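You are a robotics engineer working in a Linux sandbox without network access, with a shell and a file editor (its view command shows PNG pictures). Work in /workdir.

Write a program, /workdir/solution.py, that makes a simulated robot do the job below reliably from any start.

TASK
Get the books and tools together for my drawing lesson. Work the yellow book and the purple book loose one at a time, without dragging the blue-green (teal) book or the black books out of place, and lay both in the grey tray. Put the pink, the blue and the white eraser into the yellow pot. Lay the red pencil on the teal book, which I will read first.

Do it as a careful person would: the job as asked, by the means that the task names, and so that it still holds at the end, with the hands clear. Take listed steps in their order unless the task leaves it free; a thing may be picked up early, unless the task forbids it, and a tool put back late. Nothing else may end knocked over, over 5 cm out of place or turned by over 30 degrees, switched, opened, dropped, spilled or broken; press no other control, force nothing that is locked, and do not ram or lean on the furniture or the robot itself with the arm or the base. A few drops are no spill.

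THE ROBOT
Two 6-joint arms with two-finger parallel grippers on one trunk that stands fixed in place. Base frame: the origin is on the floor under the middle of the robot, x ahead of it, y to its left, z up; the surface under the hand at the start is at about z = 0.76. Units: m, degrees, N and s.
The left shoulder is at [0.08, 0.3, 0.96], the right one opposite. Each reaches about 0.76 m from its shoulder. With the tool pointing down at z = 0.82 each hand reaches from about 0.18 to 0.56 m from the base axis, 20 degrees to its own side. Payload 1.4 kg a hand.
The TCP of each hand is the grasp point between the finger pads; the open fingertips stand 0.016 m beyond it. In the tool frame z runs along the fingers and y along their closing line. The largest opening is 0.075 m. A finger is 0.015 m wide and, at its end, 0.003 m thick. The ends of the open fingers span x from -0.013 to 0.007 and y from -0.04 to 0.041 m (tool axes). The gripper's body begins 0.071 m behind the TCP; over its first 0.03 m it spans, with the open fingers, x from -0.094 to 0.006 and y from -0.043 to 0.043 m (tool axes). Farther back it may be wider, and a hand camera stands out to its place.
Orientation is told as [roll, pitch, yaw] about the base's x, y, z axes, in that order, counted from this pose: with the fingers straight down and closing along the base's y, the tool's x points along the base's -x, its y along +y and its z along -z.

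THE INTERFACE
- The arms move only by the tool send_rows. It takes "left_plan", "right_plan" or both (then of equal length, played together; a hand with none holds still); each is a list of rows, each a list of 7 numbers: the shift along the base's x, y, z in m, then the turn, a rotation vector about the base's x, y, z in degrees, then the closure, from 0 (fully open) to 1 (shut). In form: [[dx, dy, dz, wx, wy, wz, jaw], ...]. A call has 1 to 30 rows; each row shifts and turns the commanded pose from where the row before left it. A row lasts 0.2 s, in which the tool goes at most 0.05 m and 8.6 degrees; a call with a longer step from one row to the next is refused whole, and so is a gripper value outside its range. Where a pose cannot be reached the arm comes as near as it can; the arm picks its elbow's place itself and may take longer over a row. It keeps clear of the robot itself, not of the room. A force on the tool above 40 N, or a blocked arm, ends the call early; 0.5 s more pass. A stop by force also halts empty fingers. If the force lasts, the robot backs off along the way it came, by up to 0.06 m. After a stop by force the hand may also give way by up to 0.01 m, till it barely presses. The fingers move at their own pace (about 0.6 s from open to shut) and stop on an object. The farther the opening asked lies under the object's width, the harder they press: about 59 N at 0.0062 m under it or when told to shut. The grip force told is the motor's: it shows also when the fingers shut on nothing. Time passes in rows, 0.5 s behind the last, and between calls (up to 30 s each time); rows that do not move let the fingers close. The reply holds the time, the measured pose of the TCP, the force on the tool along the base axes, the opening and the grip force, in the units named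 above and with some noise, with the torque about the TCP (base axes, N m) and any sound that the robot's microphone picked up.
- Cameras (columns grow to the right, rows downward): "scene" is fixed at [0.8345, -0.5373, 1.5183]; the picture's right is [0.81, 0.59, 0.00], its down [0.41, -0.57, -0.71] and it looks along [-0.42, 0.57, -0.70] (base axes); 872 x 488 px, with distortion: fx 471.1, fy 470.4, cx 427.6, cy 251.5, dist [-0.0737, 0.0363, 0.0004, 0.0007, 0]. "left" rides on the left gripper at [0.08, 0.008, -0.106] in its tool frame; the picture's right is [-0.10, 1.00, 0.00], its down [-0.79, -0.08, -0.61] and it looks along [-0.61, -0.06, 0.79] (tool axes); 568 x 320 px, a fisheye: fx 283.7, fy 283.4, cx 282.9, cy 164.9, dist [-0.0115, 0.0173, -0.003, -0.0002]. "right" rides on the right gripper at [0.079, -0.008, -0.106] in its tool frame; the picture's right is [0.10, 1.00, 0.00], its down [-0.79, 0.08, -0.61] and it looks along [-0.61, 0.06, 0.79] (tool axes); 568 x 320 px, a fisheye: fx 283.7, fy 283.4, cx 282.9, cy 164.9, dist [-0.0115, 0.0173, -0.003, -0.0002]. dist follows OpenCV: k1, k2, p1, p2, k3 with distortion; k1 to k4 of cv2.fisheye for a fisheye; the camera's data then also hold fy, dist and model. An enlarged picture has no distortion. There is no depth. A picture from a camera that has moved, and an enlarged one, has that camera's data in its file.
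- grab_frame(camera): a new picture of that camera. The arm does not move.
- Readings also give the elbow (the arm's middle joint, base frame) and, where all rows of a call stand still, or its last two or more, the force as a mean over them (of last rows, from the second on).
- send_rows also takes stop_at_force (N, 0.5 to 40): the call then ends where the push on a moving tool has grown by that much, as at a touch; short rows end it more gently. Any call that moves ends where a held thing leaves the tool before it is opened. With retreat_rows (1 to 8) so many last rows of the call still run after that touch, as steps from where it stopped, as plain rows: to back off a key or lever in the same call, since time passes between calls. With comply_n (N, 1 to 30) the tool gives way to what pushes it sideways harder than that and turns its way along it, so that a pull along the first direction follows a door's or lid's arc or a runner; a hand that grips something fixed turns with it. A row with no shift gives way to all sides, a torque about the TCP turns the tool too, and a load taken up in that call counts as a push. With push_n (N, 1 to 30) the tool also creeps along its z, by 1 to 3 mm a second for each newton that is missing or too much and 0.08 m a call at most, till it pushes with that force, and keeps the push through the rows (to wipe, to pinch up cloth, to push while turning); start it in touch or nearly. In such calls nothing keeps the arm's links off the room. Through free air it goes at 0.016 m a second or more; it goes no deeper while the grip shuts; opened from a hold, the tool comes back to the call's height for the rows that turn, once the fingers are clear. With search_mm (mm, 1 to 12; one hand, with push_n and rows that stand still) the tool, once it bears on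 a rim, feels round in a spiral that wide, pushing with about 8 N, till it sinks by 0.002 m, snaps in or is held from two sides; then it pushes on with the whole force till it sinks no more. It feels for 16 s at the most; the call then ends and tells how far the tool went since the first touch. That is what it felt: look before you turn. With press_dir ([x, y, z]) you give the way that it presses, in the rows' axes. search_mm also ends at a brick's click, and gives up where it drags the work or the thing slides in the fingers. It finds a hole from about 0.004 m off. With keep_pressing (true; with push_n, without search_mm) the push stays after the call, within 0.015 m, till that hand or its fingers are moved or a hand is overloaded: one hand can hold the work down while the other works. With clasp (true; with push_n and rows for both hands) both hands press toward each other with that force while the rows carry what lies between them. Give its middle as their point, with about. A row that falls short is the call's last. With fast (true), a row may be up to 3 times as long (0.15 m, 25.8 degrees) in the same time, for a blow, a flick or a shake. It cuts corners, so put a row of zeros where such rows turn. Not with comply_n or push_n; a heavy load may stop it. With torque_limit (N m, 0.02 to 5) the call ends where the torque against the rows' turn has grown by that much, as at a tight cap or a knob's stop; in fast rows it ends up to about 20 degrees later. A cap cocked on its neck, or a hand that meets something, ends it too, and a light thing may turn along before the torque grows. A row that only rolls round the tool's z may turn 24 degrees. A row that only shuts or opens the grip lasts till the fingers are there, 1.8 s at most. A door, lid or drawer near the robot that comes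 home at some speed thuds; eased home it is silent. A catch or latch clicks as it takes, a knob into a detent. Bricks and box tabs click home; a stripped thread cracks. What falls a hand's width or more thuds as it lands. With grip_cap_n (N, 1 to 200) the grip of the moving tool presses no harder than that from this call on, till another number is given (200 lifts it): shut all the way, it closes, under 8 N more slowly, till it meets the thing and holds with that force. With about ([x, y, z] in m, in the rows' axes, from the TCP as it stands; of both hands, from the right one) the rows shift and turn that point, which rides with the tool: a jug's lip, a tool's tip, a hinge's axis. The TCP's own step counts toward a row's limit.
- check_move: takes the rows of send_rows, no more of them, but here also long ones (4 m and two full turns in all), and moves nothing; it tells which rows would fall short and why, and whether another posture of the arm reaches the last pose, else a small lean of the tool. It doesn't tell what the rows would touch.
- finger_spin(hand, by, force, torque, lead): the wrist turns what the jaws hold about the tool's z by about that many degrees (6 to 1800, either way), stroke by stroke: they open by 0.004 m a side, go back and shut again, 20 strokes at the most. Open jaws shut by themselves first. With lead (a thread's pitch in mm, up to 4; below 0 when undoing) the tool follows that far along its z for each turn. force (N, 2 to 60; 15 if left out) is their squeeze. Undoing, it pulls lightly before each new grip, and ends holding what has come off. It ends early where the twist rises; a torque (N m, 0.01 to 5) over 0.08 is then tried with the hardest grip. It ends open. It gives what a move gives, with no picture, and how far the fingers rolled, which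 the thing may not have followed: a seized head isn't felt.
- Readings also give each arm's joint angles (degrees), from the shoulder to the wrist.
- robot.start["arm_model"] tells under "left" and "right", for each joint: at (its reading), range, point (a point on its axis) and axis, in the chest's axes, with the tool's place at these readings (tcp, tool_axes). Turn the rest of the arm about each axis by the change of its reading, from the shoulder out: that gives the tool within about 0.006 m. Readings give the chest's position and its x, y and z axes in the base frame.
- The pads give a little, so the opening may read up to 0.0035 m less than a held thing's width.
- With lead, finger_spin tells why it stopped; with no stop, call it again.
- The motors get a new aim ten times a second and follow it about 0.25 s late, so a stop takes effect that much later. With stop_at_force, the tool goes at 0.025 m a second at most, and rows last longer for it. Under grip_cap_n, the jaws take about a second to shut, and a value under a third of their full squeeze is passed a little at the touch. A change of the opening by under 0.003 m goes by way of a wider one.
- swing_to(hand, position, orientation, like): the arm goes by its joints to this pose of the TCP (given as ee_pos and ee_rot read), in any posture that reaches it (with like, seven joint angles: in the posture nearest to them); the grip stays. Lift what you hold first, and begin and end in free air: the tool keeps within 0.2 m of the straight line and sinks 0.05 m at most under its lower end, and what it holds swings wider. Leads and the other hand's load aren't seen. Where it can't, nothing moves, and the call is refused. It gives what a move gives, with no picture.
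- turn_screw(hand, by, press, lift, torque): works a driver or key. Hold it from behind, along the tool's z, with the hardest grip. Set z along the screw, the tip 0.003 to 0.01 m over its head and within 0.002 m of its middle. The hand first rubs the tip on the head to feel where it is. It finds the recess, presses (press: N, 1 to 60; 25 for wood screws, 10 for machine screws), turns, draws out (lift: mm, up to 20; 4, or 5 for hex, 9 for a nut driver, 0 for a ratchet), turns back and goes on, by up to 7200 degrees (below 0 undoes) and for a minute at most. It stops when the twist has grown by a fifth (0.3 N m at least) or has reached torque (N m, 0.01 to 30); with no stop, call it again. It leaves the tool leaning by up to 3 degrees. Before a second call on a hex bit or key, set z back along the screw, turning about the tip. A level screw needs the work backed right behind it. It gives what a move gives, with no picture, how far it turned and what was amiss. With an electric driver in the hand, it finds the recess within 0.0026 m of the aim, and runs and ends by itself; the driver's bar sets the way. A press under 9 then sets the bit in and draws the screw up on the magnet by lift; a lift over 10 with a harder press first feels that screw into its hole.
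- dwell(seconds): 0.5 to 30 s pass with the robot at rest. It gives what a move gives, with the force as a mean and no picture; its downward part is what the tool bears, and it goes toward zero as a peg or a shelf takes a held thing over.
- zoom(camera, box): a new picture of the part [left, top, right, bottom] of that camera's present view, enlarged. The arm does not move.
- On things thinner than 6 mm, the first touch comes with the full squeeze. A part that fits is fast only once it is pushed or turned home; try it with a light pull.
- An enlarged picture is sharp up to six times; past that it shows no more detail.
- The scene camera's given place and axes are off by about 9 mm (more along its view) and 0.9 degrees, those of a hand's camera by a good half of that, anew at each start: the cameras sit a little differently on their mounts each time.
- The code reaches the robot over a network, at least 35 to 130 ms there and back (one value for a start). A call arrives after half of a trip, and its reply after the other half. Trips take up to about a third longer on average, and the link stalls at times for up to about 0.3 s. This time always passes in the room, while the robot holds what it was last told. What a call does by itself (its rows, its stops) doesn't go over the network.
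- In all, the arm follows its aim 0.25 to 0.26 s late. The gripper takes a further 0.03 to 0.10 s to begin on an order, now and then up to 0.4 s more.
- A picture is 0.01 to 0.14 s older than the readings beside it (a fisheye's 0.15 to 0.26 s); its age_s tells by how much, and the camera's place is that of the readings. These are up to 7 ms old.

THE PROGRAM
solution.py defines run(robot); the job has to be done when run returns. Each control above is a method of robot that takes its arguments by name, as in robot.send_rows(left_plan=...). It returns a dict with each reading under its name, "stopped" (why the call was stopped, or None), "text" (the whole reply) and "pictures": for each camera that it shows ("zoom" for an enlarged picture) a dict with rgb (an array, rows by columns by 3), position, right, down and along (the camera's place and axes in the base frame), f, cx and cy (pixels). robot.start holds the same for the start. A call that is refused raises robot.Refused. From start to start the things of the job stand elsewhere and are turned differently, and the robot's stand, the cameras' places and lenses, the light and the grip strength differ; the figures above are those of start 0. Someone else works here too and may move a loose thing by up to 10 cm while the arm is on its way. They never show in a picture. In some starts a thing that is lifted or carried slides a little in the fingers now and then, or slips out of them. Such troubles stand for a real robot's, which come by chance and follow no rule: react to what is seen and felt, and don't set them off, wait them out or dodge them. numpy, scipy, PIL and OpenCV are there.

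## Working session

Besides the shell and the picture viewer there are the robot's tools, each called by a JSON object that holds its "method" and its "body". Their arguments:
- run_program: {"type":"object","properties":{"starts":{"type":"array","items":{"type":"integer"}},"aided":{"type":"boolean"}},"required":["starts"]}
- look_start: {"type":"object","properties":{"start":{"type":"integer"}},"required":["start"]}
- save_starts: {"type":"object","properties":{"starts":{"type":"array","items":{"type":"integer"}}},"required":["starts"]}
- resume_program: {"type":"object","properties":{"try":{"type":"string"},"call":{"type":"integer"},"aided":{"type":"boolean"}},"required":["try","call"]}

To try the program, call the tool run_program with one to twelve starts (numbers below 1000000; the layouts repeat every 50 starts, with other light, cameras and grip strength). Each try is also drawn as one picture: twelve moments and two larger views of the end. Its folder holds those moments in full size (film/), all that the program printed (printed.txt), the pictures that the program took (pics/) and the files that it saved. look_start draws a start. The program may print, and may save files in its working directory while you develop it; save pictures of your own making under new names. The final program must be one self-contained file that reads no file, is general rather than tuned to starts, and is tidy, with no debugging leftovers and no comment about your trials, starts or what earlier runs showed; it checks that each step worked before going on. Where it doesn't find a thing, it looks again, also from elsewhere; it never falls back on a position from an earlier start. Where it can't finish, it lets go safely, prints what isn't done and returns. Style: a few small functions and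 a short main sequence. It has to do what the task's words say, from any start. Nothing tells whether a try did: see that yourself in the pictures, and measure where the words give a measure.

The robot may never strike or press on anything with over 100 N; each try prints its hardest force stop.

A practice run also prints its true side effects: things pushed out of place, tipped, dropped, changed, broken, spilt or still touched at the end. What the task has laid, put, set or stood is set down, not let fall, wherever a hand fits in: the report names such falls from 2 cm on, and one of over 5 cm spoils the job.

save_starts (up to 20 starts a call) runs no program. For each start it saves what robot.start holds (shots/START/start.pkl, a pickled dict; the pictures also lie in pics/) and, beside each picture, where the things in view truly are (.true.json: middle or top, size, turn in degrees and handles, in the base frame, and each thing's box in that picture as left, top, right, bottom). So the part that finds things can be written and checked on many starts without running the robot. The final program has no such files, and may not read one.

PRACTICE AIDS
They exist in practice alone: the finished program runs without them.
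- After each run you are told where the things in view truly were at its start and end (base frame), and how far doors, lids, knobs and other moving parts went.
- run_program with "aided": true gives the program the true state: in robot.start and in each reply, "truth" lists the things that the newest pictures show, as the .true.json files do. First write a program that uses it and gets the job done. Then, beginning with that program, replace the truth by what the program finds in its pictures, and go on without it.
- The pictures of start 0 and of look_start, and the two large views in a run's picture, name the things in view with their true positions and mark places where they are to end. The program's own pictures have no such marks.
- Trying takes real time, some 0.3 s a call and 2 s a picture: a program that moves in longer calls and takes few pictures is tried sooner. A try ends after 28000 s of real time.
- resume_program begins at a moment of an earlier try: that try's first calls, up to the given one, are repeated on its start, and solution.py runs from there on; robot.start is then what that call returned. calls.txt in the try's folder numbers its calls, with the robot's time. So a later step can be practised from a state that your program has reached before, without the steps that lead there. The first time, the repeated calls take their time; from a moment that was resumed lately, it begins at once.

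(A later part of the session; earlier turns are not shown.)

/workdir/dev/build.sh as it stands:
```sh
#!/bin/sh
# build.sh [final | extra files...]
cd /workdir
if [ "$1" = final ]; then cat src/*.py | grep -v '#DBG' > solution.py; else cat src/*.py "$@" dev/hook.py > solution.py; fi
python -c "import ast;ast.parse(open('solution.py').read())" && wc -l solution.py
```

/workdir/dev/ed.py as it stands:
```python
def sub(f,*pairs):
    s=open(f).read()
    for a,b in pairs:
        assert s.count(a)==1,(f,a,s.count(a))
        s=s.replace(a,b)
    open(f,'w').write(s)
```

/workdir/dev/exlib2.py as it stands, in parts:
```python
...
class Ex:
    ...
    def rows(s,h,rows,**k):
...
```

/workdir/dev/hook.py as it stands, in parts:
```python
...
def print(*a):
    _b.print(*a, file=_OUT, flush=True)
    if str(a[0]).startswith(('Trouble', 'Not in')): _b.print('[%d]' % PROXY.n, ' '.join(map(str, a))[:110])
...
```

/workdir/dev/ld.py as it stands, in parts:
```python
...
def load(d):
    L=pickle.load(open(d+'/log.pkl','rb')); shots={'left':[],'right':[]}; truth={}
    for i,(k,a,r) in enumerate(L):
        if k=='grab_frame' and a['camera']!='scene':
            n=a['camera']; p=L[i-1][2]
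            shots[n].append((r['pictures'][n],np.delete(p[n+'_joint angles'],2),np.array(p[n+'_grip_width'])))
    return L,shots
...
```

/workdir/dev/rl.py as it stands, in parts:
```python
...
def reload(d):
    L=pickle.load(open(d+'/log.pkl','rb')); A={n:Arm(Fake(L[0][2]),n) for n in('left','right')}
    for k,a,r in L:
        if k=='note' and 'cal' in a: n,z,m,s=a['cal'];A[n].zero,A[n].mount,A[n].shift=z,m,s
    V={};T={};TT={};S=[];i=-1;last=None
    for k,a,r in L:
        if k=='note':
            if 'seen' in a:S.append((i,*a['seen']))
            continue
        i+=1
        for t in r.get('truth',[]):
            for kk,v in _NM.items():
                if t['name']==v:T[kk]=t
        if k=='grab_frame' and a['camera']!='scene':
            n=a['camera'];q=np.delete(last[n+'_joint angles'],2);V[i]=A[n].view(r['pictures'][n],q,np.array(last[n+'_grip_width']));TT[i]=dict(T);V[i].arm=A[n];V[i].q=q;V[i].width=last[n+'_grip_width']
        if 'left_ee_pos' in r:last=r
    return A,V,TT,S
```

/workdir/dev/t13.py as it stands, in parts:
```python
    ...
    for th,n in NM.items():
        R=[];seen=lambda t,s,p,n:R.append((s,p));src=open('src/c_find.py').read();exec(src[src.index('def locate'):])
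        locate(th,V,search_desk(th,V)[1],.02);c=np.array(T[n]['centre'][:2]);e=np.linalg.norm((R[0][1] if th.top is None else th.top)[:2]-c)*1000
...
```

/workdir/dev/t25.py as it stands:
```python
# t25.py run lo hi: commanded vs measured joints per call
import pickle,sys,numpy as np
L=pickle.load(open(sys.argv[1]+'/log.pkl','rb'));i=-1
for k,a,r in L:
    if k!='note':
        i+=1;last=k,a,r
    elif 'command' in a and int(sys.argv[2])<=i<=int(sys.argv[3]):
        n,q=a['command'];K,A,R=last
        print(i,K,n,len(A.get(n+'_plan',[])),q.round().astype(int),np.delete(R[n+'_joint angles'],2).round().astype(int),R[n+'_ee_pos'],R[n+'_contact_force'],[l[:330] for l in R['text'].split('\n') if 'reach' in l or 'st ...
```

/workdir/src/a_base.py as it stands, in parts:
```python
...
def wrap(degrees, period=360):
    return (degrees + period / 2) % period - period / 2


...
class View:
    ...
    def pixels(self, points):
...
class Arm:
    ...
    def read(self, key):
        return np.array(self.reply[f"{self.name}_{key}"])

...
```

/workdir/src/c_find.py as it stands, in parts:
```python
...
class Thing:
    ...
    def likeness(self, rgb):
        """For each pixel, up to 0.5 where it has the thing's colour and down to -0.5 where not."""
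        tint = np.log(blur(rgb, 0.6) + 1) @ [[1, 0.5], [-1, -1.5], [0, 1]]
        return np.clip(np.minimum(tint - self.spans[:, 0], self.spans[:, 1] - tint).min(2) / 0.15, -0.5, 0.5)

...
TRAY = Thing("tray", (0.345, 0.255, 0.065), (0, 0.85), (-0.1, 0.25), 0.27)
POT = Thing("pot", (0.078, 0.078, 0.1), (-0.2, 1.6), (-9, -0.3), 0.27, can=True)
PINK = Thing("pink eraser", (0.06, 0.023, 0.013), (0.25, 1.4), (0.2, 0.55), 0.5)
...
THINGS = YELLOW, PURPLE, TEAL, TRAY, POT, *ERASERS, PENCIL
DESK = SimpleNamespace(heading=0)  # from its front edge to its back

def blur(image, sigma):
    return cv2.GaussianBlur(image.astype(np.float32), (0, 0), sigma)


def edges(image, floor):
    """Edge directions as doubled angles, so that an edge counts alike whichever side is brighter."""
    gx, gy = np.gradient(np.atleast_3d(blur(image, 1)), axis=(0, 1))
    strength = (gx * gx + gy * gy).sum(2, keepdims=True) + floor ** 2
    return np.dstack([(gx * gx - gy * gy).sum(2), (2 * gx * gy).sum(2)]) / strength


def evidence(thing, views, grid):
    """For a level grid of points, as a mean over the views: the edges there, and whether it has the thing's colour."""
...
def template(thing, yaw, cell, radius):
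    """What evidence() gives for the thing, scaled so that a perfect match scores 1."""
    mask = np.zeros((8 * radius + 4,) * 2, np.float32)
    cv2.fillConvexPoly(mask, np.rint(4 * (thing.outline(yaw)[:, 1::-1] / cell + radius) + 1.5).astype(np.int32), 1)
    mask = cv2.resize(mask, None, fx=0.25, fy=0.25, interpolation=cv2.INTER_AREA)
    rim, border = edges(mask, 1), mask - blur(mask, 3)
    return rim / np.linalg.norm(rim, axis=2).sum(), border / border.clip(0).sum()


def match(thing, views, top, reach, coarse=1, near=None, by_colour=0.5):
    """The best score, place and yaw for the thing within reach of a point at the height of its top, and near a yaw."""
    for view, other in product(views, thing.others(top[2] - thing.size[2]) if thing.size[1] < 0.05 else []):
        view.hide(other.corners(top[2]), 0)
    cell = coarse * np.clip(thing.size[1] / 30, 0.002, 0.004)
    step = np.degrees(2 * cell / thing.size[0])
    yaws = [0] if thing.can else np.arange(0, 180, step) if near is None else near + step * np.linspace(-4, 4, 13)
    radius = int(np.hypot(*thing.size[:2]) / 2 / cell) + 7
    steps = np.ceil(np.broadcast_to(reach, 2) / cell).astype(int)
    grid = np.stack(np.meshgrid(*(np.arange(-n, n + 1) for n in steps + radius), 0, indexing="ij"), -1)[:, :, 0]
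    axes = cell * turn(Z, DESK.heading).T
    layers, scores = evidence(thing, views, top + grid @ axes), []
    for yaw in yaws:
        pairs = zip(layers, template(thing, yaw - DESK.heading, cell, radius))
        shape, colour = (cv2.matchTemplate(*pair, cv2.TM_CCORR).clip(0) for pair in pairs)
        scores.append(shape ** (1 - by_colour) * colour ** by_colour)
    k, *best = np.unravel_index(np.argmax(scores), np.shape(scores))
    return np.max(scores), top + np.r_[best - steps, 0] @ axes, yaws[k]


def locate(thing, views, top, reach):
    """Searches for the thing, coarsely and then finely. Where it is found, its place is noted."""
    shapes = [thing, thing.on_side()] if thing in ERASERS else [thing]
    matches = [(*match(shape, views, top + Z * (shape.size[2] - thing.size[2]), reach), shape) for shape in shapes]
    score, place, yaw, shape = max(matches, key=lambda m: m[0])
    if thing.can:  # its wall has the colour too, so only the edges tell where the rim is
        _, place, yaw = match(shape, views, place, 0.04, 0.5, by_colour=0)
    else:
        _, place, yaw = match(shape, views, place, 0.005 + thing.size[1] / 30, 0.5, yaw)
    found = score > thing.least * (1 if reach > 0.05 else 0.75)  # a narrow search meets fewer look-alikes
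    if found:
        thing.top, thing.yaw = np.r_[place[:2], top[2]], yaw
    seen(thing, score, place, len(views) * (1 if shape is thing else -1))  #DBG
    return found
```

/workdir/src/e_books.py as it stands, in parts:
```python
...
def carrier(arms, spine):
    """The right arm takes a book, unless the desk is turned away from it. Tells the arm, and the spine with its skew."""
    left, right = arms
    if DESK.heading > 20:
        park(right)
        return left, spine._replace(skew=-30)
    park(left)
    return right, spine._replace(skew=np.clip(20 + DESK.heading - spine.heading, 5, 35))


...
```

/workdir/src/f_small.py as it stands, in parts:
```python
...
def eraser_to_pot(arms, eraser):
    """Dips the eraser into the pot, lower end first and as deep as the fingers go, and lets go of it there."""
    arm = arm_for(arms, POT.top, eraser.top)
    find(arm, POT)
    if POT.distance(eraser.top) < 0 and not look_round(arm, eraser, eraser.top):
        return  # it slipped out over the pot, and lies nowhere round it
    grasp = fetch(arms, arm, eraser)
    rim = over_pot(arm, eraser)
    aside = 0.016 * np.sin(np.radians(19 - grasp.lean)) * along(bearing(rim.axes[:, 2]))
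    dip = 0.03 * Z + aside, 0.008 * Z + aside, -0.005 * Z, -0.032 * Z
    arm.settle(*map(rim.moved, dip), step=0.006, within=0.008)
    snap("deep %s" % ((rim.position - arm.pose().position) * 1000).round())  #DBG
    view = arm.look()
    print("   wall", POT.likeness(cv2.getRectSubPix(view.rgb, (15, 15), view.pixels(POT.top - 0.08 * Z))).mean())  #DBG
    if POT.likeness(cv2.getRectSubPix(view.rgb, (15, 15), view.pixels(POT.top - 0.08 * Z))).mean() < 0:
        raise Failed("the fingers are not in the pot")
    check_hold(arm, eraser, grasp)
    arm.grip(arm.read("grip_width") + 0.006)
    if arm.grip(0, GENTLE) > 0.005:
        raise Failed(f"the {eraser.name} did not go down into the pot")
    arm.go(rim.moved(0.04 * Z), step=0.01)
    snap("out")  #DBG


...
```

```bash
cd /workdir; grep -n "pot\|Troub\|tray 0\|pencil 0" runs/040_start90/out.txt | head -50 | cut -c1-130; echo; grep -n "pot 0\|Troub\|tray 0\|pencil 0\|!" runs/040_start140/out.txt | cut -c1-150
```

```text
4:   [64] seen tray 0.47 [0.505 0.363 0.825] 135.5 err [-4. -5.  0.]
5:   [64] seen pot 0.40 [0.385 0.095 0.86 ] 0 err [4. 4. 0.]
9:   [64] NOT SEEN red pencil 0.45 [0.277 0.223 0.767] 152.0 err [-11.   2.   0.]
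10:   [71] seen tray 0.41 [0.505 0.366 0.825] 135.5 err [-4. -2.  0.]
21:   [123] seen tray 0.38 [0.508 0.371 0.825] 134.6 err [-5. -1.  0.]
32:   [178] NOT SEEN pot 0.25 [0.381 0.09  0.86 ] 0 err [-0. -1.  0.]
33:   [181] NOT SEEN pot 0.26 [0.38  0.089 0.86 ] 0 err [-1. -2.  0.]
34:   [214] seen pot 0.34 [0.381 0.09  0.86 ] 0 err [-0. -1.  0.]
42:   [231] seen pot 0.30 [0.38  0.089 0.86 ] 0 err [-1. -2.  0.]
46:   [248] NOT SEEN pot 0.25 [0.381 0.09  0.86 ] 0 err [-0. -1.  0.]
47:   [251] seen pot 0.28 [0.381 0.088 0.86 ] 0 err [-0. -3.  0.]
57:   [271] seen pot 0.37 [0.381 0.088 0.86 ] 0 err [-0. -3.  0.]
61:   [289] NOT SEEN pot 0.20 [0.381 0.09  0.86 ] 0 err [-0. -1.  0.]
62:   [292] NOT SEEN pot 0.21 [0.382 0.089 0.86 ] 0 err [ 1. -2.  0.]
63:   [325] NOT SEEN pot 0.19 [0.381 0.09  0.86 ] 0 err [-0. -1.  0.]
64:   [328] NOT SEEN pot 0.19 [0.381 0.088 0.86 ] 0 err [-0. -3.  0.]
65:Trouble: the pot is not to be seen
67:   [337] NOT SEEN pot 0.22 [0.38  0.089 0.86 ] 0 err [-1. -2.  0.]
68:   [340] NOT SEEN pot 0.22 [0.381 0.088 0.86 ] 0 err [-0. -3.  0.]
69:   [373] NOT SEEN pot 0.21 [0.381 0.09  0.86 ] 0 err [-0. -1.  0.]
70:   [376] NOT SEEN pot 0.19 [0.381 0.088 0.86 ] 0 err [-0. -3.  0.]
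71:Trouble: the pot is not to be seen
73:   [385] NOT SEEN pot 0.20 [0.378 0.091 0.86 ] 0 err [-3. -0.  0.]
74:   [388] NOT SEEN pot 0.18 [0.218 0.108 0.86 ] 0 err [-163.   17.    0.]
75:   [421] NOT SEEN pot 0.22 [0.381 0.09  0.86 ] 0 err [-0. -1.  0.]
76:   [424] NOT SEEN pot 0.21 [0.381 0.088 0.86 ] 0 err [-0. -3.  0.]
77:Trouble: the pot is not to be seen
79:   [433] NOT SEEN pot 0.22 [0.38  0.089 0.86 ] 0 err [-1. -2.  0.]
80:   [436] NOT SEEN pot 0.24 [0.381 0.088 0.86 ] 0 err [-0. -3.  0.]
81:   [469] NOT SEEN pot 0.19 [0.379 0.092 0.86 ] 0 err [-2.  1.  0.]
82:   [472] NOT SEEN pot 0.17 [0.381 0.088 0.86 ] 0 err [-0. -3.  0.]
83:Trouble: the pot is not to be seen
85:   [481] NOT SEEN pot 0.22 [0.38  0.089 0.86 ] 0 err [-1. -2.  0.]
86:   [484] NOT SEEN pot 0.21 [0.381 0.088 0.86 ] 0 err [-0. -3.  0.]
87:   [517] NOT SEEN pot 0.19 [0.381 0.09  0.86 ] 0 err [-0. -1.  0.]
88:   [520] NOT SEEN pot 0.19 [0.381 0.088 0.86 ] 0 err [-0. -3.  0.]
89:Trouble: the pot is not to be seen
91:   [529] NOT SEEN pot 0.21 [0.38  0.089 0.86 ] 0 err [-1. -2.  0.]
92:   [532] NOT SEEN pot 0.20 [0.381 0.088 0.86 ] 0 err [-0. -3.  0.]
93:   [565] NOT SEEN pot 0.23 [0.381 0.09  0.86 ] 0 err [-0. -1.  0.]
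94:   [568] NOT SEEN pot 0.21 [0.381 0.088 0.86 ] 0 err [-0. -3.  0.]
95:Trouble: the pot is not to be seen
97:   [577] NOT SEEN pot 0.19 [0.38  0.089 0.86 ] 0 err [-1. -2.  0.]
98:   [580] NOT SEEN pot 0.19 [0.381 0.088 0.86 ] 0 err [-0. -3.  0.]

4:   [64] seen tray 0.52 [0.505 0.363 0.825] 135.5 err [-4. -5.  0.]
5:   [64] seen pot 0.51 [0.383 0.093 0.86 ] 0 err [2. 2. 0.]
9:   [64] seen red pencil 0.62 [0.287 0.219 0.767] 152.0 err [-1. -2.  0.]
10:   [71] seen tray 0.48 [0.505 0.366 0.825] 135.5 err [-4. -2.  0.]
21:   [125] seen tray 0.44 [0.505 0.369 0.825] 135.5 err [-5. -0.  0.]
32:   [180] seen pot 0.47 [0.379 0.092 0.86 ] 0 err [-2.  1.  0.]
40:   [197] seen pot 0.34 [0.38  0.089 0.86 ] 0 err [-1. -2.  0.]
44:   [218] seen pot 0.39 [0.38  0.091 0.86 ] 0 err [-2. -0.  0.]
51:Trouble: the blue eraser is not in the fingers
53:   [241] seen pot 0.42 [0.379 0.092 0.86 ] 0 err [-3.  1.  0.]
62:   [260] seen pot 0.41 [0.381 0.09  0.86 ] 0 err [-1. -1.  0.]
66:   [277] seen pot 0.36 [0.381 0.092 0.86 ] 0 err [-1.  1.  0.]
76:   [297] seen pot 0.45 [0.381 0.09  0.86 ] 0 err [-1. -1.  0.]
81:   [321] seen red pencil 0.74 [0.278 0.224 0.767] 151.2 err [-10.   3.   0.]
83:   [325] seen red pencil 0.64 [0.275 0.226 0.767] 150.4 err [-13.   5.   0.]
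94:   [346] seen red pencil 0.83 [0.246 0.588 0.869] 133.5 err [-2. -7.  0.]
```

```bash
cd /workdir && cat > dev/t28.py <<'E'
exec(open('dev/rl.py').read())
A,V,TT,S=reload('runs/040_start90');ks=[k for k in sorted(V) if 283<k<293];print(ks)
DESK.heading=45;p=np.array([.381,.091,.86]);rows=[]
for k in ks:
    v=V[k];print(k,v.arm.name,[round(float(match(POT,[v],p,.015,1,None,c)[0]),2) for c in (0,1)])
    u=v.pixels(p).astype(int);y=max(0,u[1]-90);c=v.rgb[y:y+180,u[0]-90:u[0]+90];l=POT.likeness(c)
    tint=np.log(blur(c,.6)+1)@[[1,.5],[-1,-1.5],[0,1]]
    cc=cv2.getRectSubPix(v.rgb,(21,21),v.pixels(p));print(cc.mean((0,1)),cc.std((0,1)),np.log(cc.mean((0,1))+1)@[[1,.5],[-1,-1.5],[0,1]])
    rows.append(np.hstack([(255*(c[...,::-1]/255.)**.4).astype('uint8'),np.dstack([(255*(l+.5)).astype('uint8')]*3),np.dstack([np.clip(tint[...,0]*128,0,255).astype('uint8')]*3),np.dstack([np.clip(tint[...,1]*128+128,0,255).astype('uint8')]*3)]))
print([round(float(match(POT,[V[k] for k in ks],p,.015,1,None,c)[0]),2) for c in (0,1)])
cv2.imwrite('/tmp/p.png',cv2.resize(np.vstack(rows),None,fx=1.5,fy=1.5))
E
python dev/t28.py
```

```text
[286, 289, 292]
286 left [0.85, 0.21]
[16.243  4.707  1.238] [6.009 2.881 1.469] [ 1.106 -0.383]
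289 left [0.81, 0.17]
[8.696 2.51  1.05 ] [5.284 2.213 1.28 ] [ 1.016 -0.03 ]
292 left [0.86, 0.2]
[13.415  3.635  1.045] [5.849 2.54  1.282] [ 1.135 -0.251]
[0.82, 0.08]
```

View /tmp/p.png

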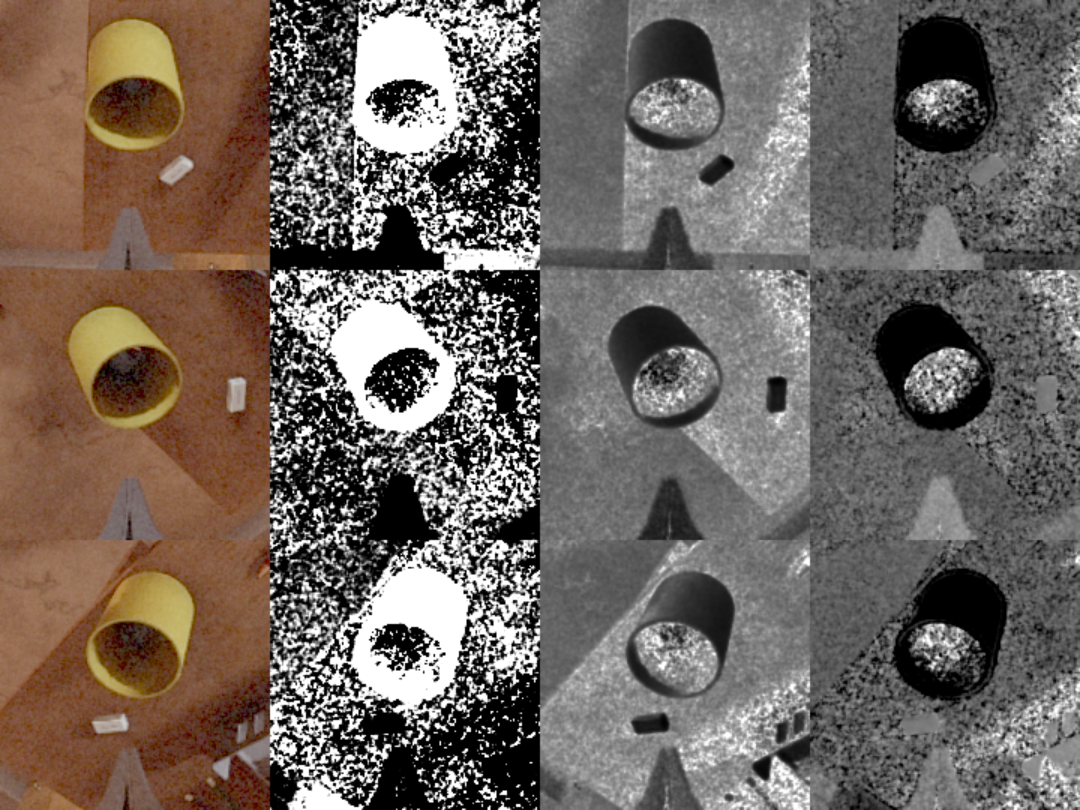

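```bash
cd /workdir && head -9 runs/040_start90/out.txt | cut -c1-100; cat > dev/t30.py <<'E'
# pot score variants: true score / best false score per logged look
exec(open('dev/rl.py').read())
import sys
out=[]
for d in sys.argv[2:]:
    A,V,TT,S=reload(d);ks=sorted(V);L=pickle.load(open(d+'/log.pkl','rb'));ns=[abs(a['n']) for k,a,r in L if k=='note' and 'seen' in a]
    n0=[V[k].arm.name for k in ks].index('right')
    for (i,name,sc,p,_),n in list(zip(S,ns)):
        if name!='pot' or i>400:continue
        kk=[k for k in ks if k<=i][-n:] if n<17 else ks[:n0-1]+ks[n0:n0+9]
        vs=[V[k] for k in kk];t=np.r_[TT[kk[-1]]['pot']['centre'][:2],.86]
        cell=.0026;radius=int(np.hypot(.078,.078)/2/cell)+7;reach=(.22,.45) if n==17 else (.12,.12);c0=np.array([.4,-.1,.86]) if n==17 else t
        steps=np.ceil(np.array(reach)/cell).astype(int);grid=np.stack(np.meshgrid(*(np.arange(-m,m+1) for m in steps+radius),0,indexing='ij'),-1)[:,:,0]*cell+c0
        te,tc=template(POT,0,cell,radius);e,c=evidence(POT,vs,grid);M=lambda a,b:cv2.matchTemplate(a,b,cv2.TM_CCORR)
        r=np.linalg.norm(grid[radius:-radius,radius:-radius]-t,axis=2)
        disc=(np.hypot(*np.mgrid[-radius:radius+1,-radius:radius+1])*cell<.039).astype('f');disc/=disc.sum()/2
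        m=dict(shape=M(e,te),c0=M(c,tc))
        for dz in .04,.07:
            c=evidence(POT,vs,grid-dz*Z)[1];m['c%d'%(dz*100)]=M(c,tc);m['d%d'%(dz*100)]=M(c,disc)
        out.append((d[5:],i,n,r.astype('f2'),{k:v.astype('f2') for k,v in m.items()}))
pickle.dump(out,open(sys.argv[1],'wb'))
E
(python dev/t30.py /tmp/pa.pkl runs/024_start* runs/040_start* runs/037_start* & python dev/t30.py /tmp/pb.pkl runs/025_start* runs/028_start189; wait); cat > dev/t31.py <<'E'
import pickle,numpy as np
D=pickle.load(open('/tmp/pa.pkl','rb'))+pickle.load(open('/tmp/pb.pkl','rb'));print(len(D))
for key,w in ('c0',0),('c0',.5),('c0',.25),('c4',.5),('c7',.5),('d4',.5),('d7',.5),('c4',.25),('c7',.25),('d7',.25):
    o=[]
    for sel in (1,),(2,3),(17,):
        T=[];F=[];W=0;N=[]
        for d,i,n,r,m in D:
            if n in sel:
                s=m['shape'].astype('f').clip(0)**(1-w)*m[key].astype('f').clip(0)**w;T.append(s[r<.012].max());F.append(s[r>.1].max());W+=r.ravel()[s.argmax()]>.012;N.append(s[r>.035].max()/T[-1])
        o.append('true %.2f %.2f %.2f far %.2f %.2f near %.2f wrong %d'%(*np.percentile(T,[0,10,50]),*np.percentile(F,[90,100]),max(N),W))
    print(key,w,' | '.join(o))
E
python dev/t31.py
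```

```text
left [-0.6  0.  -0.5 -2.7  0.1 -2.1] [  9.8  -0.1 -12.8] [-12.   -7.7  -1.1]
right [-0.9 -1.1  0.1  3.8 -2.9 -5.5] [  3.7   3.3 -14.6] [18.4  2.9 -6.6]
   [64] seen yellow book 0.62 [0.248 0.556 0.93 ] 134.0 err [ 2. -4.  0.]
   [64] seen tray 0.47 [0.505 0.363 0.825] 135.5 err [-4. -5.  0.]
   [64] seen pot 0.40 [0.385 0.095 0.86 ] 0 err [4. 4. 0.]
   [64] seen pink eraser 0.55 [0.228 0.374 0.773] 103.1 err [-3. -1.  0.]
   [64] seen blue eraser 0.73 [0.479 0.051 0.771] 114.6 err [-4.  4.  0.]
   [64] seen white eraser 0.81 [0.542 0.032 0.772] 103.7 err [-5.  3.  0.]
   [64] NOT SEEN red pencil 0.45 [0.277 0.223 0.767] 152.0 err [-11.   2.   0.]
240
c0 0 true 0.58 0.60 0.63 far 0.35 0.52 near 0.77 wrong 0 | true 0.81 0.82 0.86 far 0.34 0.43 near 0.58 wrong 0 | true 0.69 0.74 0.79 far 0.34 0.39 near 0.46 wrong 0
c0 0.5 true 0.17 0.35 0.38 far 0.21 0.28 near 0.97 wrong 35 | true 0.15 0.25 0.44 far 0.21 0.25 near 1.32 wrong 3 | true 0.40 0.42 0.47 far 0.23 0.24 near 0.52 wrong 0
c0 0.25 true 0.28 0.43 0.47 far 0.22 0.31 near 0.75 wrong 6 | true 0.28 0.44 0.60 far 0.24 0.28 near 0.96 wrong 0 | true 0.55 0.55 0.61 far 0.24 0.29 near 0.44 wrong 0
c4 0.5 true 0.10 0.28 0.35 far 0.17 0.21 near 1.65 wrong 5 | true 0.00 0.05 0.29 far 0.20 0.23 near inf wrong 85 | true 0.23 0.28 0.33 far 0.20 0.22 near 0.78 wrong 0
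c7 0.5 true 0.00 0.17 0.25 far 0.15 0.18 near inf wrong 47 | true 0.16 0.25 0.38 far 0.16 0.20 near 1.94 wrong 78 | true 0.26 0.33 0.38 far 0.21 0.23 near 0.75 wrong 5
d4 0.5 true 0.00 0.31 0.56 far 0.08 0.15 near inf wrong 14 | true 0.24 0.39 0.60 far 0.18 0.23 near 1.52 wrong 32 | true 0.61 0.66 0.79 far 0.33 0.40 near 0.61 wrong 0
d7 0.5 true 0.17 0.35 0.53 far 0.24 0.29 near 1.58 wrong 10 | true 0.46 0.52 0.61 far 0.17 0.24 near 1.04 wrong 24 | true 0.65 0.75 0.82 far 0.32 0.41 near 0.52 wrong 0
c4 0.25 true 0.21 0.39 0.46 far 0.20 0.24 near 0.82 wrong 5 | true 0.00 0.14 0.48 far 0.22 0.27 near inf wrong 29 | true 0.38 0.45 0.49 far 0.22 0.23 near 0.51 wrong 0
c7 0.25 true 0.00 0.27 0.36 far 0.17 0.23 near inf wrong 15 | true 0.29 0.35 0.49 far 0.20 0.25 near 1.24 wrong 36 | true 0.42 0.45 0.53 far 0.24 0.24 near 0.46 wrong 0
d7 0.25 true 0.29 0.46 0.57 far 0.20 0.24 near 0.71 wrong 3 | true 0.58 0.65 0.72 far 0.16 0.20 near 0.76 wrong 3 | true 0.72 0.75 0.81 far 0.30 0.32 near 0.40 wrong 0/workdir/dev/t31.py:9: RuntimeWarning: divide by zero encountered in scalar divide
  s=m['shape'].astype('f').clip(0)**(1-w)*m[key].astype('f').clip(0)**w;T.append(s[r<.012].max());F.append(s[r>.1].max());W+=r.ravel()[s.argmax()]>.012;N.append(s[r>.035].max()/T[-1])
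```

```bash
cd /workdir && sed -i "s/^for key,w in .*/for key,w in ('d4',.5),('d7',.5),('d7',.3):/; s/m\[key\].astype('f').clip(0)/((m[key].astype('f')+1)\/2).clip(0)/" dev/t31.py && python dev/t31.py
```

```text
240
d4 0.5 true 0.54 0.58 0.68 far 0.32 0.35 near 0.76 wrong 3 | true 0.63 0.68 0.79 far 0.33 0.35 near 0.94 wrong 3 | true 0.76 0.78 0.84 far 0.43 0.45 near 0.59 wrong 0
d7 0.5 true 0.55 0.61 0.67 far 0.35 0.39 near 0.67 wrong 2 | true 0.70 0.74 0.78 far 0.34 0.36 near 0.84 wrong 3 | true 0.78 0.81 0.86 far 0.43 0.46 near 0.54 wrong 0
d7 0.3 true 0.58 0.61 0.66 far 0.30 0.36 near 0.58 wrong 1 | true 0.75 0.78 0.81 far 0.30 0.35 near 0.70 wrong 0 | true 0.76 0.78 0.83 far 0.36 0.37 near 0.48 wrong 0
```

```bash
cd /workdir && python - <<'E'
exec(open('dev/ed.py').read())
sub('src/c_find.py',('(-9, -0.3), 0.27, can=True)','(-9, -0.3), 0.56, can=True)'),
('edges(mask, 1), mask - blur(mask, 3)','edges(mask, 1), mask if thing.can else mask - blur(mask, 3)'),
('''    for yaw in yaws:
        pairs''','''    if thing.can:  # it is dark inside, so its colour is taken from its outer wall
        layers[1] = evidence(thing, views, top + grid @ axes - WALL)[1] + 0.5
    for yaw in yaws:
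        pairs'''),
('''DESK = SimpleNamespace''','''WALL = 0.075 * Z  # from the pot's top down to where a slanting look meets its wall
DESK = SimpleNamespace'''),
("    if thing.can:  # its wall has the colour too, so only the edges tell where the rim is","    if thing.can:  # only the edges tell where the rim is"))
s=open('src/f_small.py').read().replace('POT.top - 0.08 * Z','POT.top - WALL');open('src/f_small.py','w').write(s)
sub('src/e_books.py',('"""The right arm takes a book, unless the desk is turned away from it. Tells the arm, and the spine with its skew."""','"""The right arm takes a book, unless the desk is turned from it. Tells the arm, and the spine with its skew."""'))
E
cat > dev/t32.py <<'E'
# replay every logged locate() with the current code: score and error vs truth
exec(open('dev/rl.py').read())
import sys
_m=match;SC=[]
def match(*a,**k):
    r=_m(*a,**k);SC.append(r[0]);return r
for d in sys.argv[2:]:
    A,V,TT,S=reload(d);ks=sorted(V);L=pickle.load(open(d+'/log.pkl','rb'));ns=[abs(a['n']) for k,a,r in L if k=='note' and 'seen' in a];o=[]
    for t in THINGS:t.top=None
    DESK.heading=wrap(S[0][4]+90,180)
    for (i,name,sc,p,yaw),n in zip(S,ns):
        t=[t for t in THINGS if t.name==name][0]
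        if n<17 and name.startswith(tuple(sys.argv[1].split(','))) and i<400:
            kk=[k for k in ks if k<=i][-n:];SC.clear();close=n==1 and (t is POT or V[kk[-1]].width>.01)
            ok=locate(t,[V[k] for k in kk],np.r_[t.top[:2],p[2]],.03 if close else .12);tr=TT[kk[-1]].get(name)
            o.append('%s%s%.2f/%s'%('' if ok else 'NO','c'*close,max(SC[:-1]),'%.0f'%(1000*np.linalg.norm(t.top[:2]-tr['centre'][:2])) if tr else '?'))
        if sc>.36 or n==17:t.top,t.yaw=p,yaw
    print(d[5:],*o,flush=True)
E
(python dev/t32.py pot runs/024_start* runs/040_start* > /tmp/a.txt 2>&1 & python dev/t32.py pot runs/025_start* > /tmp/b.txt 2>&1; wait); cat /tmp/a.txt /tmp/b.txt
```

```text
024_start50 0.90/3 c0.72/4 0.80/2 0.78/2 c0.64/3 0.77/3 c0.61/2
024_start51 0.75/1 c0.59/1 0.72/1 c0.59/1 0.72/1 c0.58/1
024_start54 0.80/2 c0.63/1 0.75/1 c0.61/2 0.77/1 c0.61/0
024_start55 0.83/1 c0.69/2 0.77/1 c0.68/2 0.78/1 c0.64/3
024_start56 0.84/3 c0.65/3 0.81/3 c0.65/3 0.82/3 c0.64/3
024_start58 0.92/4 c0.73/2 0.80/3 c0.67/2 0.79/3 c0.65/2
024_start59 0.76/3 c0.67/4 0.74/2 c0.70/5 0.75/2 c0.70/3
024_start60 0.90/3 c0.65/2 0.79/4 c0.66/2 0.81/4 c0.62/1
024_start63 0.91/2 c0.71/1 0.83/0 c0.71/2 0.82/0 0.81/0 c0.68/2
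024_start64 0.85/2 c0.63/3 0.77/4 0.73/4 c0.62/2 0.73/3 c0.63/2
024_start65 0.87/1 0.87/2 c0.72/2 0.78/1 c0.72/3 0.78/1 c0.71/5
024_start66 0.77/2 c0.65/2 0.76/2 c0.66/1 0.76/2 c0.66/1
040_start140 0.84/2 c0.74/2 0.81/2 0.80/3 c0.70/2 0.81/1 c0.69/2
040_start52 0.83/3 c0.58/3 0.75/3 c0.57/2 0.74/3 c0.54/2
040_start90 0.79/1 0.79/2 0.78/1 c0.67/2 0.78/1 0.77/3 c0.66/3 0.77/1 0.78/2 0.77/1 0.78/3 0.78/2 0.78/3 0.78/1 0.77/3 0.78/2 0.78/3
040_start95 0.89/7 c0.70/6 0.83/1 c0.63/2 0.82/1 0.83/2 c0.62/2
025_start67 0.95/2 c0.77/0 0.90/2 c0.75/2 0.89/2 c0.75/1 c0.72/2
025_start68 0.91/4 c0.71/4 0.80/4 c0.65/4 0.78/4 c0.65/4
025_start69 0.92/1 c0.69/2 0.86/1 c0.67/1 0.83/1 c0.65/1
025_start70 0.82/4 c0.70/0 0.77/3 0.79/3 c0.67/2 0.78/3 c0.66/3
025_start72 0.92/2 c0.74/2 0.82/1 c0.67/1 0.74/2 c0.67/1
025_start73 0.83/1 0.82/1 c0.67/1 0.79/1 c0.69/2 0.79/1 c0.67/1
025_start74 0.77/4 c0.65/4 0.72/3 c0.61/2 0.73/3 c0.61/3
025_start75 0.93/3 c0.68/2 0.86/2 c0.70/1 0.85/3 c0.67/2
025_start76 0.92/3 c0.73/3 0.85/3 c0.66/4 0.83/3 c0.68/2
025_start77 0.91/2 c0.71/5 0.80/1 c0.66/4 0.75/1 c0.67/5
025_start79 0.81/4 c0.70/2 0.74/2 c0.70/1 0.76/2 c0.70/2
025_start81 0.82/3 c0.70/6 0.77/4 0.78/3 c0.69/4 0.77/4 c0.68/5
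```

```bash
cd /workdir && dev/build.sh
```

```text
1065 solution.py
```

{"method": "run_program", "body": {"starts": [90,190,240,99], "aided": true}}

```text
start 90: the program ran to its end; ended at 571 s after 312 calls; force stops 0; side effects: none; picture: runs/041_start90/film.png
truly, at the start (base frame, m): book middle [0.246, 0.56, 0.913], turned 50.0 degrees; drawing tray middle [0.509, 0.368, 0.792], turned 45.0 degrees; book middle [0.26, 0.574, 0.879], turned 50.0 degrees; big eraser middle [0.231, 0.375, 0.766], turned 101.0 degrees; pencil pot middle [0.381, 0.091, 0.81], turned 55.0 degrees; eraser middle [0.547, 0.029, 0.766], turned -77.0 degrees; small eraser middle [0.483, 0.047, 0.765], turned 115.0 degrees; two B pencil middle [0.288, 0.221, 0.764], turned -30.0 degrees; book middle [0.269, 0.594, 0.845], turned 50.0 degrees; book middle [0.286, 0.605, 0.811], turned 50.0 degrees; book middle [0.283, 0.608, 0.777], turned 50.0 degrees; instrument drawer middle [0.245, 0.457, 0.659], slid to 0.0 (shut 0.0, open 0.32)
truly, at the end (base frame, m): book middle [0.548, 0.387, 0.781], turned -148.0 degrees; drawing tray middle [0.513, 0.371, 0.792], turned 44.0 degrees; book middle [0.543, 0.384, 0.815], turned -140.0 degrees; pencil pot middle [0.382, 0.091, 0.81], turned 54.0 degrees; two B pencil middle [0.269, 0.591, 0.866], turned 133.0 degrees; book middle [0.277, 0.6, 0.845], turned 56.0 degrees; book middle [0.286, 0.606, 0.811], turned 61.0 degrees; book middle [0.283, 0.608, 0.777], turned 61.0 degrees; long ruler middle [0.515, 0.741, 0.761], turned 133.0 degrees
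truly, parts that move: instrument drawer slides from 0 (shut) to 320 (open) mm: 0 at the start, 0 to 0 on the way, 0 at the end; eraser drawer slides from 0 (shut) to 320 (open) mm: 0 at the start, 0 to 0 on the way, 0 at the end; shavings drawer slides from 0 (shut) to 50 (open) mm: 0 at the start, 0 to 0 on the way, 0 at the end; sharpener crank turns from 0 (shut) to 360 (open) degrees: 0 at the start, 0 to 0 on the way, 0 at the end
[312] Not in its place: nothing

start 190: the program ran to its end; ended at 589 s after 343 calls; force stops 0; side effects: none; picture: runs/041_start190/film.png
truly, at the start (base frame, m): book middle [0.246, 0.56, 0.913], turned 50.0 degrees; drawing tray middle [0.509, 0.368, 0.792], turned 45.0 degrees; book middle [0.26, 0.574, 0.879], turned 50.0 degrees; big eraser middle [0.231, 0.375, 0.766], turned 101.0 degrees; pencil pot middle [0.381, 0.091, 0.81], turned 55.0 degrees; eraser middle [0.547, 0.029, 0.766], turned -77.0 degrees; small eraser middle [0.483, 0.047, 0.765], turned 115.0 degrees; two B pencil middle [0.288, 0.221, 0.764], turned -30.0 degrees; book middle [0.269, 0.594, 0.845], turned 50.0 degrees; book middle [0.286, 0.605, 0.811], turned 50.0 degrees; book middle [0.283, 0.608, 0.777], turned 50.0 degrees; instrument drawer middle [0.245, 0.457, 0.659], slid to 0.0 (shut 0.0, open 0.32)
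truly, at the end (base frame, m): book middle [0.246, 0.56, 0.913], turned 50.0 degrees; drawing tray middle [0.509, 0.368, 0.792], turned 45.0 degrees; book middle [0.26, 0.574, 0.879], turned 50.0 degrees; pencil pot middle [0.382, 0.091, 0.81], turned 54.0 degrees; eraser middle [0.385, 0.082, 0.795], turned -33.0 degrees; two B pencil middle [0.288, 0.221, 0.764], turned -30.0 degrees; book middle [0.269, 0.594, 0.845], turned 50.0 degrees; book middle [0.286, 0.605, 0.811], turned 50.0 degrees; book middle [0.283, 0.608, 0.777], turned 50.0 degrees; instrument drawer middle [0.245, 0.457, 0.659], slid to 0.0 (shut 0.0, open 0.32); long ruler middle [0.515, 0.741, 0.761], turned 133.0 degrees
truly, parts that move: instrument drawer slides from 0 (shut) to 320 (open) mm: 0 at the start, 0 to 0 on the way, 0 at the end; eraser drawer slides from 0 (shut) to 320 (open) mm: 0 at the start, 0 to 0 on the way, 0 at the end; shavings drawer slides from 0 (shut) to 50 (open) mm: 0 at the start, 0 to 0 on the way, 0 at the end; sharpener crank turns from 0 (shut) to 360 (open) degrees: 0 at the start, 0 to 0 on the way, 0 at the end
[78] Trouble: the left arm does not reach
[95] Trouble: the left arm does not reach
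[112] Trouble: the left arm does not reach
[129] Trouble: the left arm does not reach
[146] Trouble: the left arm does not reach
[163] Trouble: the left arm does not reach
[180] Trouble: the left arm does not reach
[203] Trouble: the pink eraser is not in the fingers
[228] Trouble: stopped in row 7 (left hand): the held thing left the tool; the commanded pose is now the measured on
[343] Not in its place: yellow book, purple book, red pencil

start 240: the program ran to its end; ended at 633 s after 342 calls; force stops 0; side effects: none; picture: runs/041_start240/film.png
truly, at the start (base frame, m): book middle [0.246, 0.56, 0.913], turned 50.0 degrees; drawing tray middle [0.509, 0.368, 0.792], turned 45.0 degrees; book middle [0.26, 0.574, 0.879], turned 50.0 degrees; big eraser middle [0.231, 0.375, 0.766], turned 101.0 degrees; pencil pot middle [0.381, 0.091, 0.81], turned 55.0 degrees; eraser middle [0.547, 0.029, 0.766], turned -77.0 degrees; small eraser middle [0.483, 0.047, 0.765], turned 115.0 degrees; two B pencil middle [0.288, 0.221, 0.764], turned -30.0 degrees; book middle [0.269, 0.594, 0.845], turned 50.0 degrees; book middle [0.286, 0.605, 0.811], turned 50.0 degrees; book middle [0.283, 0.608, 0.777], turned 50.0 degrees; instrument drawer middle [0.245, 0.457, 0.659], slid to 0.0 (shut 0.0, open 0.32)
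truly, at the end (base frame, m): book middle [0.539, 0.388, 0.781], turned -137.0 degrees; drawing tray middle [0.511, 0.37, 0.792], turned 45.0 degrees; book middle [0.53, 0.382, 0.815], turned -127.0 degrees; pencil pot middle [0.381, 0.091, 0.81], turned 55.0 degrees; two B pencil middle [0.25, 0.59, 0.866], turned 135.0 degrees; book middle [0.269, 0.594, 0.845], turned 50.0 degrees; book middle [0.286, 0.605, 0.811], turned 52.0 degrees; book middle [0.283, 0.608, 0.777], turned 52.0 degrees; long ruler middle [0.515, 0.741, 0.761], turned 133.0 degrees
truly, parts that move: instrument drawer slides from 0 (shut) to 320 (open) mm: 0 at the start, 0 to 0 on the way, 0 at the end; eraser drawer slides from 0 (shut) to 320 (open) mm: 0 at the start, 0 to 0 on the way, 0 at the end; shavings drawer slides from 0 (shut) to 50 (open) mm: 0 at the start, 0 to 0 on the way, 0 at the end; sharpener crank turns from 0 (shut) to 360 (open) degrees: 0 at the start, 0 to 0 on the way, 0 at the end
[234] Trouble: the blue eraser is not in the fingers
[342] Not in its place: nothing

start 99: the program ran to its end; ended at 602 s after 325 calls; force stops 0; side effects: none; picture: runs/041_start99/film.png
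truly, at the start (base frame, m): book middle [0.52, 0.222, 0.913], turned 5.0 degrees; drawing tray middle [0.57, -0.1, 0.792], turned 0.0 degrees; book middle [0.54, 0.222, 0.879], turned 5.0 degrees; big eraser middle [0.343, -0.009, 0.766], turned 40.0 degrees; pencil pot middle [0.294, -0.146, 0.81], turned 15.0 degrees; eraser middle [0.476, -0.33, 0.766], turned -116.0 degrees; small eraser middle [0.344, -0.292, 0.765], turned 47.0 degrees; two B pencil middle [0.312, 0.112, 0.764], turned 135.0 degrees; book middle [0.56, 0.23, 0.845], turned 5.0 degrees; hard pencil middle [0.6, -0.35, 0.764], turned -8.0 degrees; soft pencil middle [0.595, -0.385, 0.764], turned 3.0 degrees; book middle [0.58, 0.226, 0.811], turned 5.0 degrees; book middle [0.58, 0.23, 0.777], turned 5.0 degrees; shavings drawer middle [0.666, -0.515, 0.781], slid to 0.0 (shut 0.0, open 0.05); sharpener crank middle [0.67, -0.584, 0.819], turned to 0.0 degrees (shut 0.0, open 360.0); colour pencil middle [0.79, -0.285, 0.764], turned 1.0 degrees
truly, at the end (base frame, m): book middle [0.601, -0.087, 0.781], turned -73.0 degrees; drawing tray middle [0.57, -0.1, 0.792], turned 0.0 degrees; book middle [0.586, -0.092, 0.815], turned -13.0 degrees; pencil pot middle [0.294, -0.146, 0.81], turned 15.0 degrees; two B pencil middle [0.541, 0.227, 0.866], turned -90.0 degrees; book middle [0.56, 0.23, 0.845], turned 4.0 degrees
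truly, parts that move: shavings drawer slides from 0 (shut) to 50 (open) mm: 0 at the start, 0 to 0 on the way, 0 at the end; sharpener crank turns from 0 (shut) to 360 (open) degrees: 0 at the start, 0 to 0 on the way, 0 at the end; instrument drawer slides from 0 (shut) to 320 (open) mm: 0 at the start, 0 to 0 on the way, 0 at the end; lamp head turns from -25 (shut) to 20 (open) degrees: 0 at the start, 0 to 0 on the way, 0 at the end; eraser drawer slides from 0 (shut) to 320 (open) mm: 0 at the start, 0 to 0 on the way, 0 at the end; pencil drawer slides from 0 (shut) to 320 (open) mm: 0 at the start, 0 to 0 on the way, 0 at the end
[325] Not in its place: nothing
```

```bash
cd /workdir; sed -n 10,14p runs/041_start190/out.txt | cut -c1-250; python dev/t25.py runs/041_start190 72 82; sed -n 10,32p runs/041_start90/out.txt | cut -c1-220; grep teal runs/041_start90/out.txt | tail -5 | cut -c1-200
```

```text
   [71] seen tray 0.46 [0.505 0.366 0.825] 135.5 err [-4. -2.  0.]
  ! 76 send_rows ["left hand out of reach, approached as far as the arm can: row 9 (row 9: the arm would meet the robot's body; short by 0.008 m and 5.0 degrees)"]
Trouble: the left arm does not reach
   [78] trouble rows 12 w 0.0000 f [0.3, -0.1, 0.2]
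   [88] seen tray 0.47 [0.505 0.366 0.825] 135.5 err [-4. -2.  0.]
72 send_rows right 6 [-60   1  99  71  92   0] [-60   2  98  72  92  -1] [0.191, -0.5366, 0.9956] [2.1, -1.9, 1.7] []
73 send_rows left 17 [-50 -35 102  86  91   5] [-50 -35 101  86  92   5] [0.1515, 0.4103, 1.0975] [1.7, -0.6, 1.8] []
76 send_rows left 12 [ 10 -54 135  86 133  17] [ -2 -51 129  84 125  12] [0.1233, 0.3905, 1.0165] [0.2, 1.8, 1.5] ["left hand out of reach, approached as far as the arm can: row 9 (row 9: the arm would meet the robot's body; short by 0.008 m and 5.0 degrees)"]
77 dwell left 0 [ -2 -51 129  84 125  12] [ -2 -51 129  84 125  12] [0.1233, 0.3905, 1.0164] [0.4, 2.6, 2.0] []
79 send_rows left 7 [-11 -59 116  86 111   1] [-12 -59 117  86 111   1] [0.1152, 0.3719, 1.0665] [0.0, -0.9, -0.1] []
80 send_rows left 13 [-56   5  96  76  90   1] [-55   4  97  76  90   1] [0.2071, 0.5118, 0.9929] [-0.5, -3.1, -1.0] []
81 send_rows right 6 [-60   1  99  71  92   0] [-60   2  98  72  92  -1] [0.1907, -0.5364, 0.9958] [1.3, -1.1, 1.5] []
82 send_rows right 6 [-60   1  99  71  92   0] [-60   2  99  72  92  -1] [0.1904, -0.5364, 0.9954] [1.5, -2.7, 1.8] []
   [71] seen tray 0.39 [0.506 0.367 0.825] 135.5 err [-3. -1.  0.]
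   [78] seen yellow book 0.58 [0.249 0.561 0.93 ] 134.0 err [3. 1. 0.]
   [85] at edge rows 3 w 0.0620 f [-5.3, -0.5, -1.0] | purple book [0.264, 0.576, 0.879] [0.862, 0.896] | yellow book [0.25, 0.561, 0.913] [0.896, 0.93]
   [87] slid rows 19 w 0.0344 f [0.5, -3.8, 5.1] | yellow book [0.2, 0.581, 0.917] [0.896, 0.939]
   [89] let go rows 6 w 0.0624 f [2.2, -1.5, 1.6] | yellow book [0.199, 0.58, 0.913] [0.896, 0.93]
   [96] seen yellow book 0.59 [0.197 0.577 0.93 ] 134.0 err [-2. -3.  0.]
   [103] at edge rows 3 w 0.0620 f [-3.7, 1.5, -2.0] | yellow book [0.213, 0.583, 0.913] [0.896, 0.93]
   [105] down rows 30 w 0.0340 f [1.0, -1.9, 0.4] | yellow book [0.532, 0.381, 0.824] [0.764, 0.884]
   [111] lowered rows 8 w 0.0744 f [3.0, -0.6, -3.5] | tray [0.512, 0.371, 0.792] [0.76, 0.825] | yellow book [0.548, 0.387, 0.781] [0.764, 0.798]
   [112] out rows 7 w 0.0480 f [1.2, 1.4, -1.4]
   [119] seen yellow book 0.75 [0.543 0.386 0.798] 132.7 err [-5. -1.  0.]
   [126] seen tray 0.37 [0.508 0.371 0.825] 135.1 err [-4.  0.  0.]
   [133] seen purple book 0.77 [0.265 0.576 0.896] 136.0 err [ 0. -1.  0.]
   [140] at edge rows 3 w 0.0624 f [-5.6, -3.2, 1.1] | teal book [0.271, 0.595, 0.845] [0.828, 0.862] | purple book [0.267, 0.578, 0.879] [0.862, 0.896]
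   [142] slid rows 18 w 0.0344 f [1.8, -2.7, 2.2] | teal book [0.273, 0.598, 0.845] [0.828, 0.862] | purple book [0.223, 0.593, 0.882] [0.862, 0.902]
   [144] let go rows 8 w 0.0624 f [1.2, -0.2, 1.4] | purple book [0.223, 0.593, 0.879] [0.862, 0.896]
   [151] seen purple book 0.77 [0.222 0.589 0.896] 130.1 err [-1. -4.  0.]
   [156] at edge rows 3 w 0.0620 f [-3.4, 2.6, -2.0] | purple book [0.236, 0.595, 0.879] [0.862, 0.896]
   [158] down rows 29 w 0.0340 f [-2.5, -3.4, -0.2] | teal book [0.277, 0.6, 0.845] [0.828, 0.862] | purple book [0.523, 0.375, 0.859] [0.798, 0.921]
   [164] lowered rows 8 w 0.0736 f [2.5, -0.6, -2.6] | purple book [0.543, 0.384, 0.815] [0.798, 0.832]
   [165] out rows 7 w 0.0480 f [1.7, 0.5, -2.1]
   [172] seen purple book 0.73 [0.542 0.385 0.832] 128.2 err [-1.  1.  0.]
   [179] seen pot 0.78 [0.381 0.09  0.86 ] 0 err [-0. -1.  0.]
   [140] at edge rows 3 w 0.0624 f [-5.6, -3.2, 1.1] | teal book [0.271, 0.595, 0.845] [0.828, 0.862] | purple book [0.267, 0.578, 0.879] [0.862, 0.896]
   [142] slid rows 18 w 0.0344 f [1.8, -2.7, 2.2] | teal book [0.273, 0.598, 0.845] [0.828, 0.862] | purple book [0.223, 0.593, 0.882] [0.862, 0.902]
   [158] down rows 29 w 0.0340 f [-2.5, -3.4, -0.2] | teal book [0.277, 0.6, 0.845] [0.828, 0.862] | purple book [0.523, 0.375, 0.859] [0.798, 0.921]
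   [284] seen teal book 0.81 [0.275 0.597 0.862] 134.0 err [-2. -3.  0.]
```

```bash
cd /workdir && python - <<'E'
import pickle,glob,numpy as np
for d in sorted(glob.glob('runs/02[45]_start*/log.pkl')+glob.glob('runs/04*_start*/log.pkl')):
    L=pickle.load(open(d,'rb'));Q=np.array([a['command'][1] for k,a,r in L if k=='note' and 'command' in a]);print(d[5:-8],np.sort(Q[:,1])[:2].round(),end='; ')
E
```

```text
024_start50 [-12. -12.]; 024_start51 [-12. -12.]; 024_start54 [-12. -12.]; 024_start55 [-12. -12.]; 024_start56 [-12. -12.]; 024_start58 [-12. -12.]; 024_start59 [-12. -12.]; 024_start60 [-14. -12.]; 024_start63 [-12. -12.]; 024_start64 [-12. -12.]; 024_start65 [-12. -12.]; 024_start66 [-12. -12.]; 025_start67 [-12. -12.]; 025_start68 [-12. -12.]; 025_start69 [-12. -12.]; 025_start70 [-12. -12.]; 025_start72 [-12. -12.]; 025_start73 [-12. -12.]; 025_start74 [-12. -12.]; 025_start75 [-12. -12.]; 025_start76 [-12. -12.]; 025_start77 [-12. -12.]; 025_start79 [-15. -15.]; 025_start81 [-12. -12.]; 040_start140 [-37. -36.]; 040_start52 [-35. -12.]; 040_start90 [-37. -36.]; 040_start95 [-35. -12.]; 041_start190 [-60. -60.]; 041_start240 [-37. -36.]; 041_start90 [-36. -36.]; 041_start99 [-35. -23.]; 
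```

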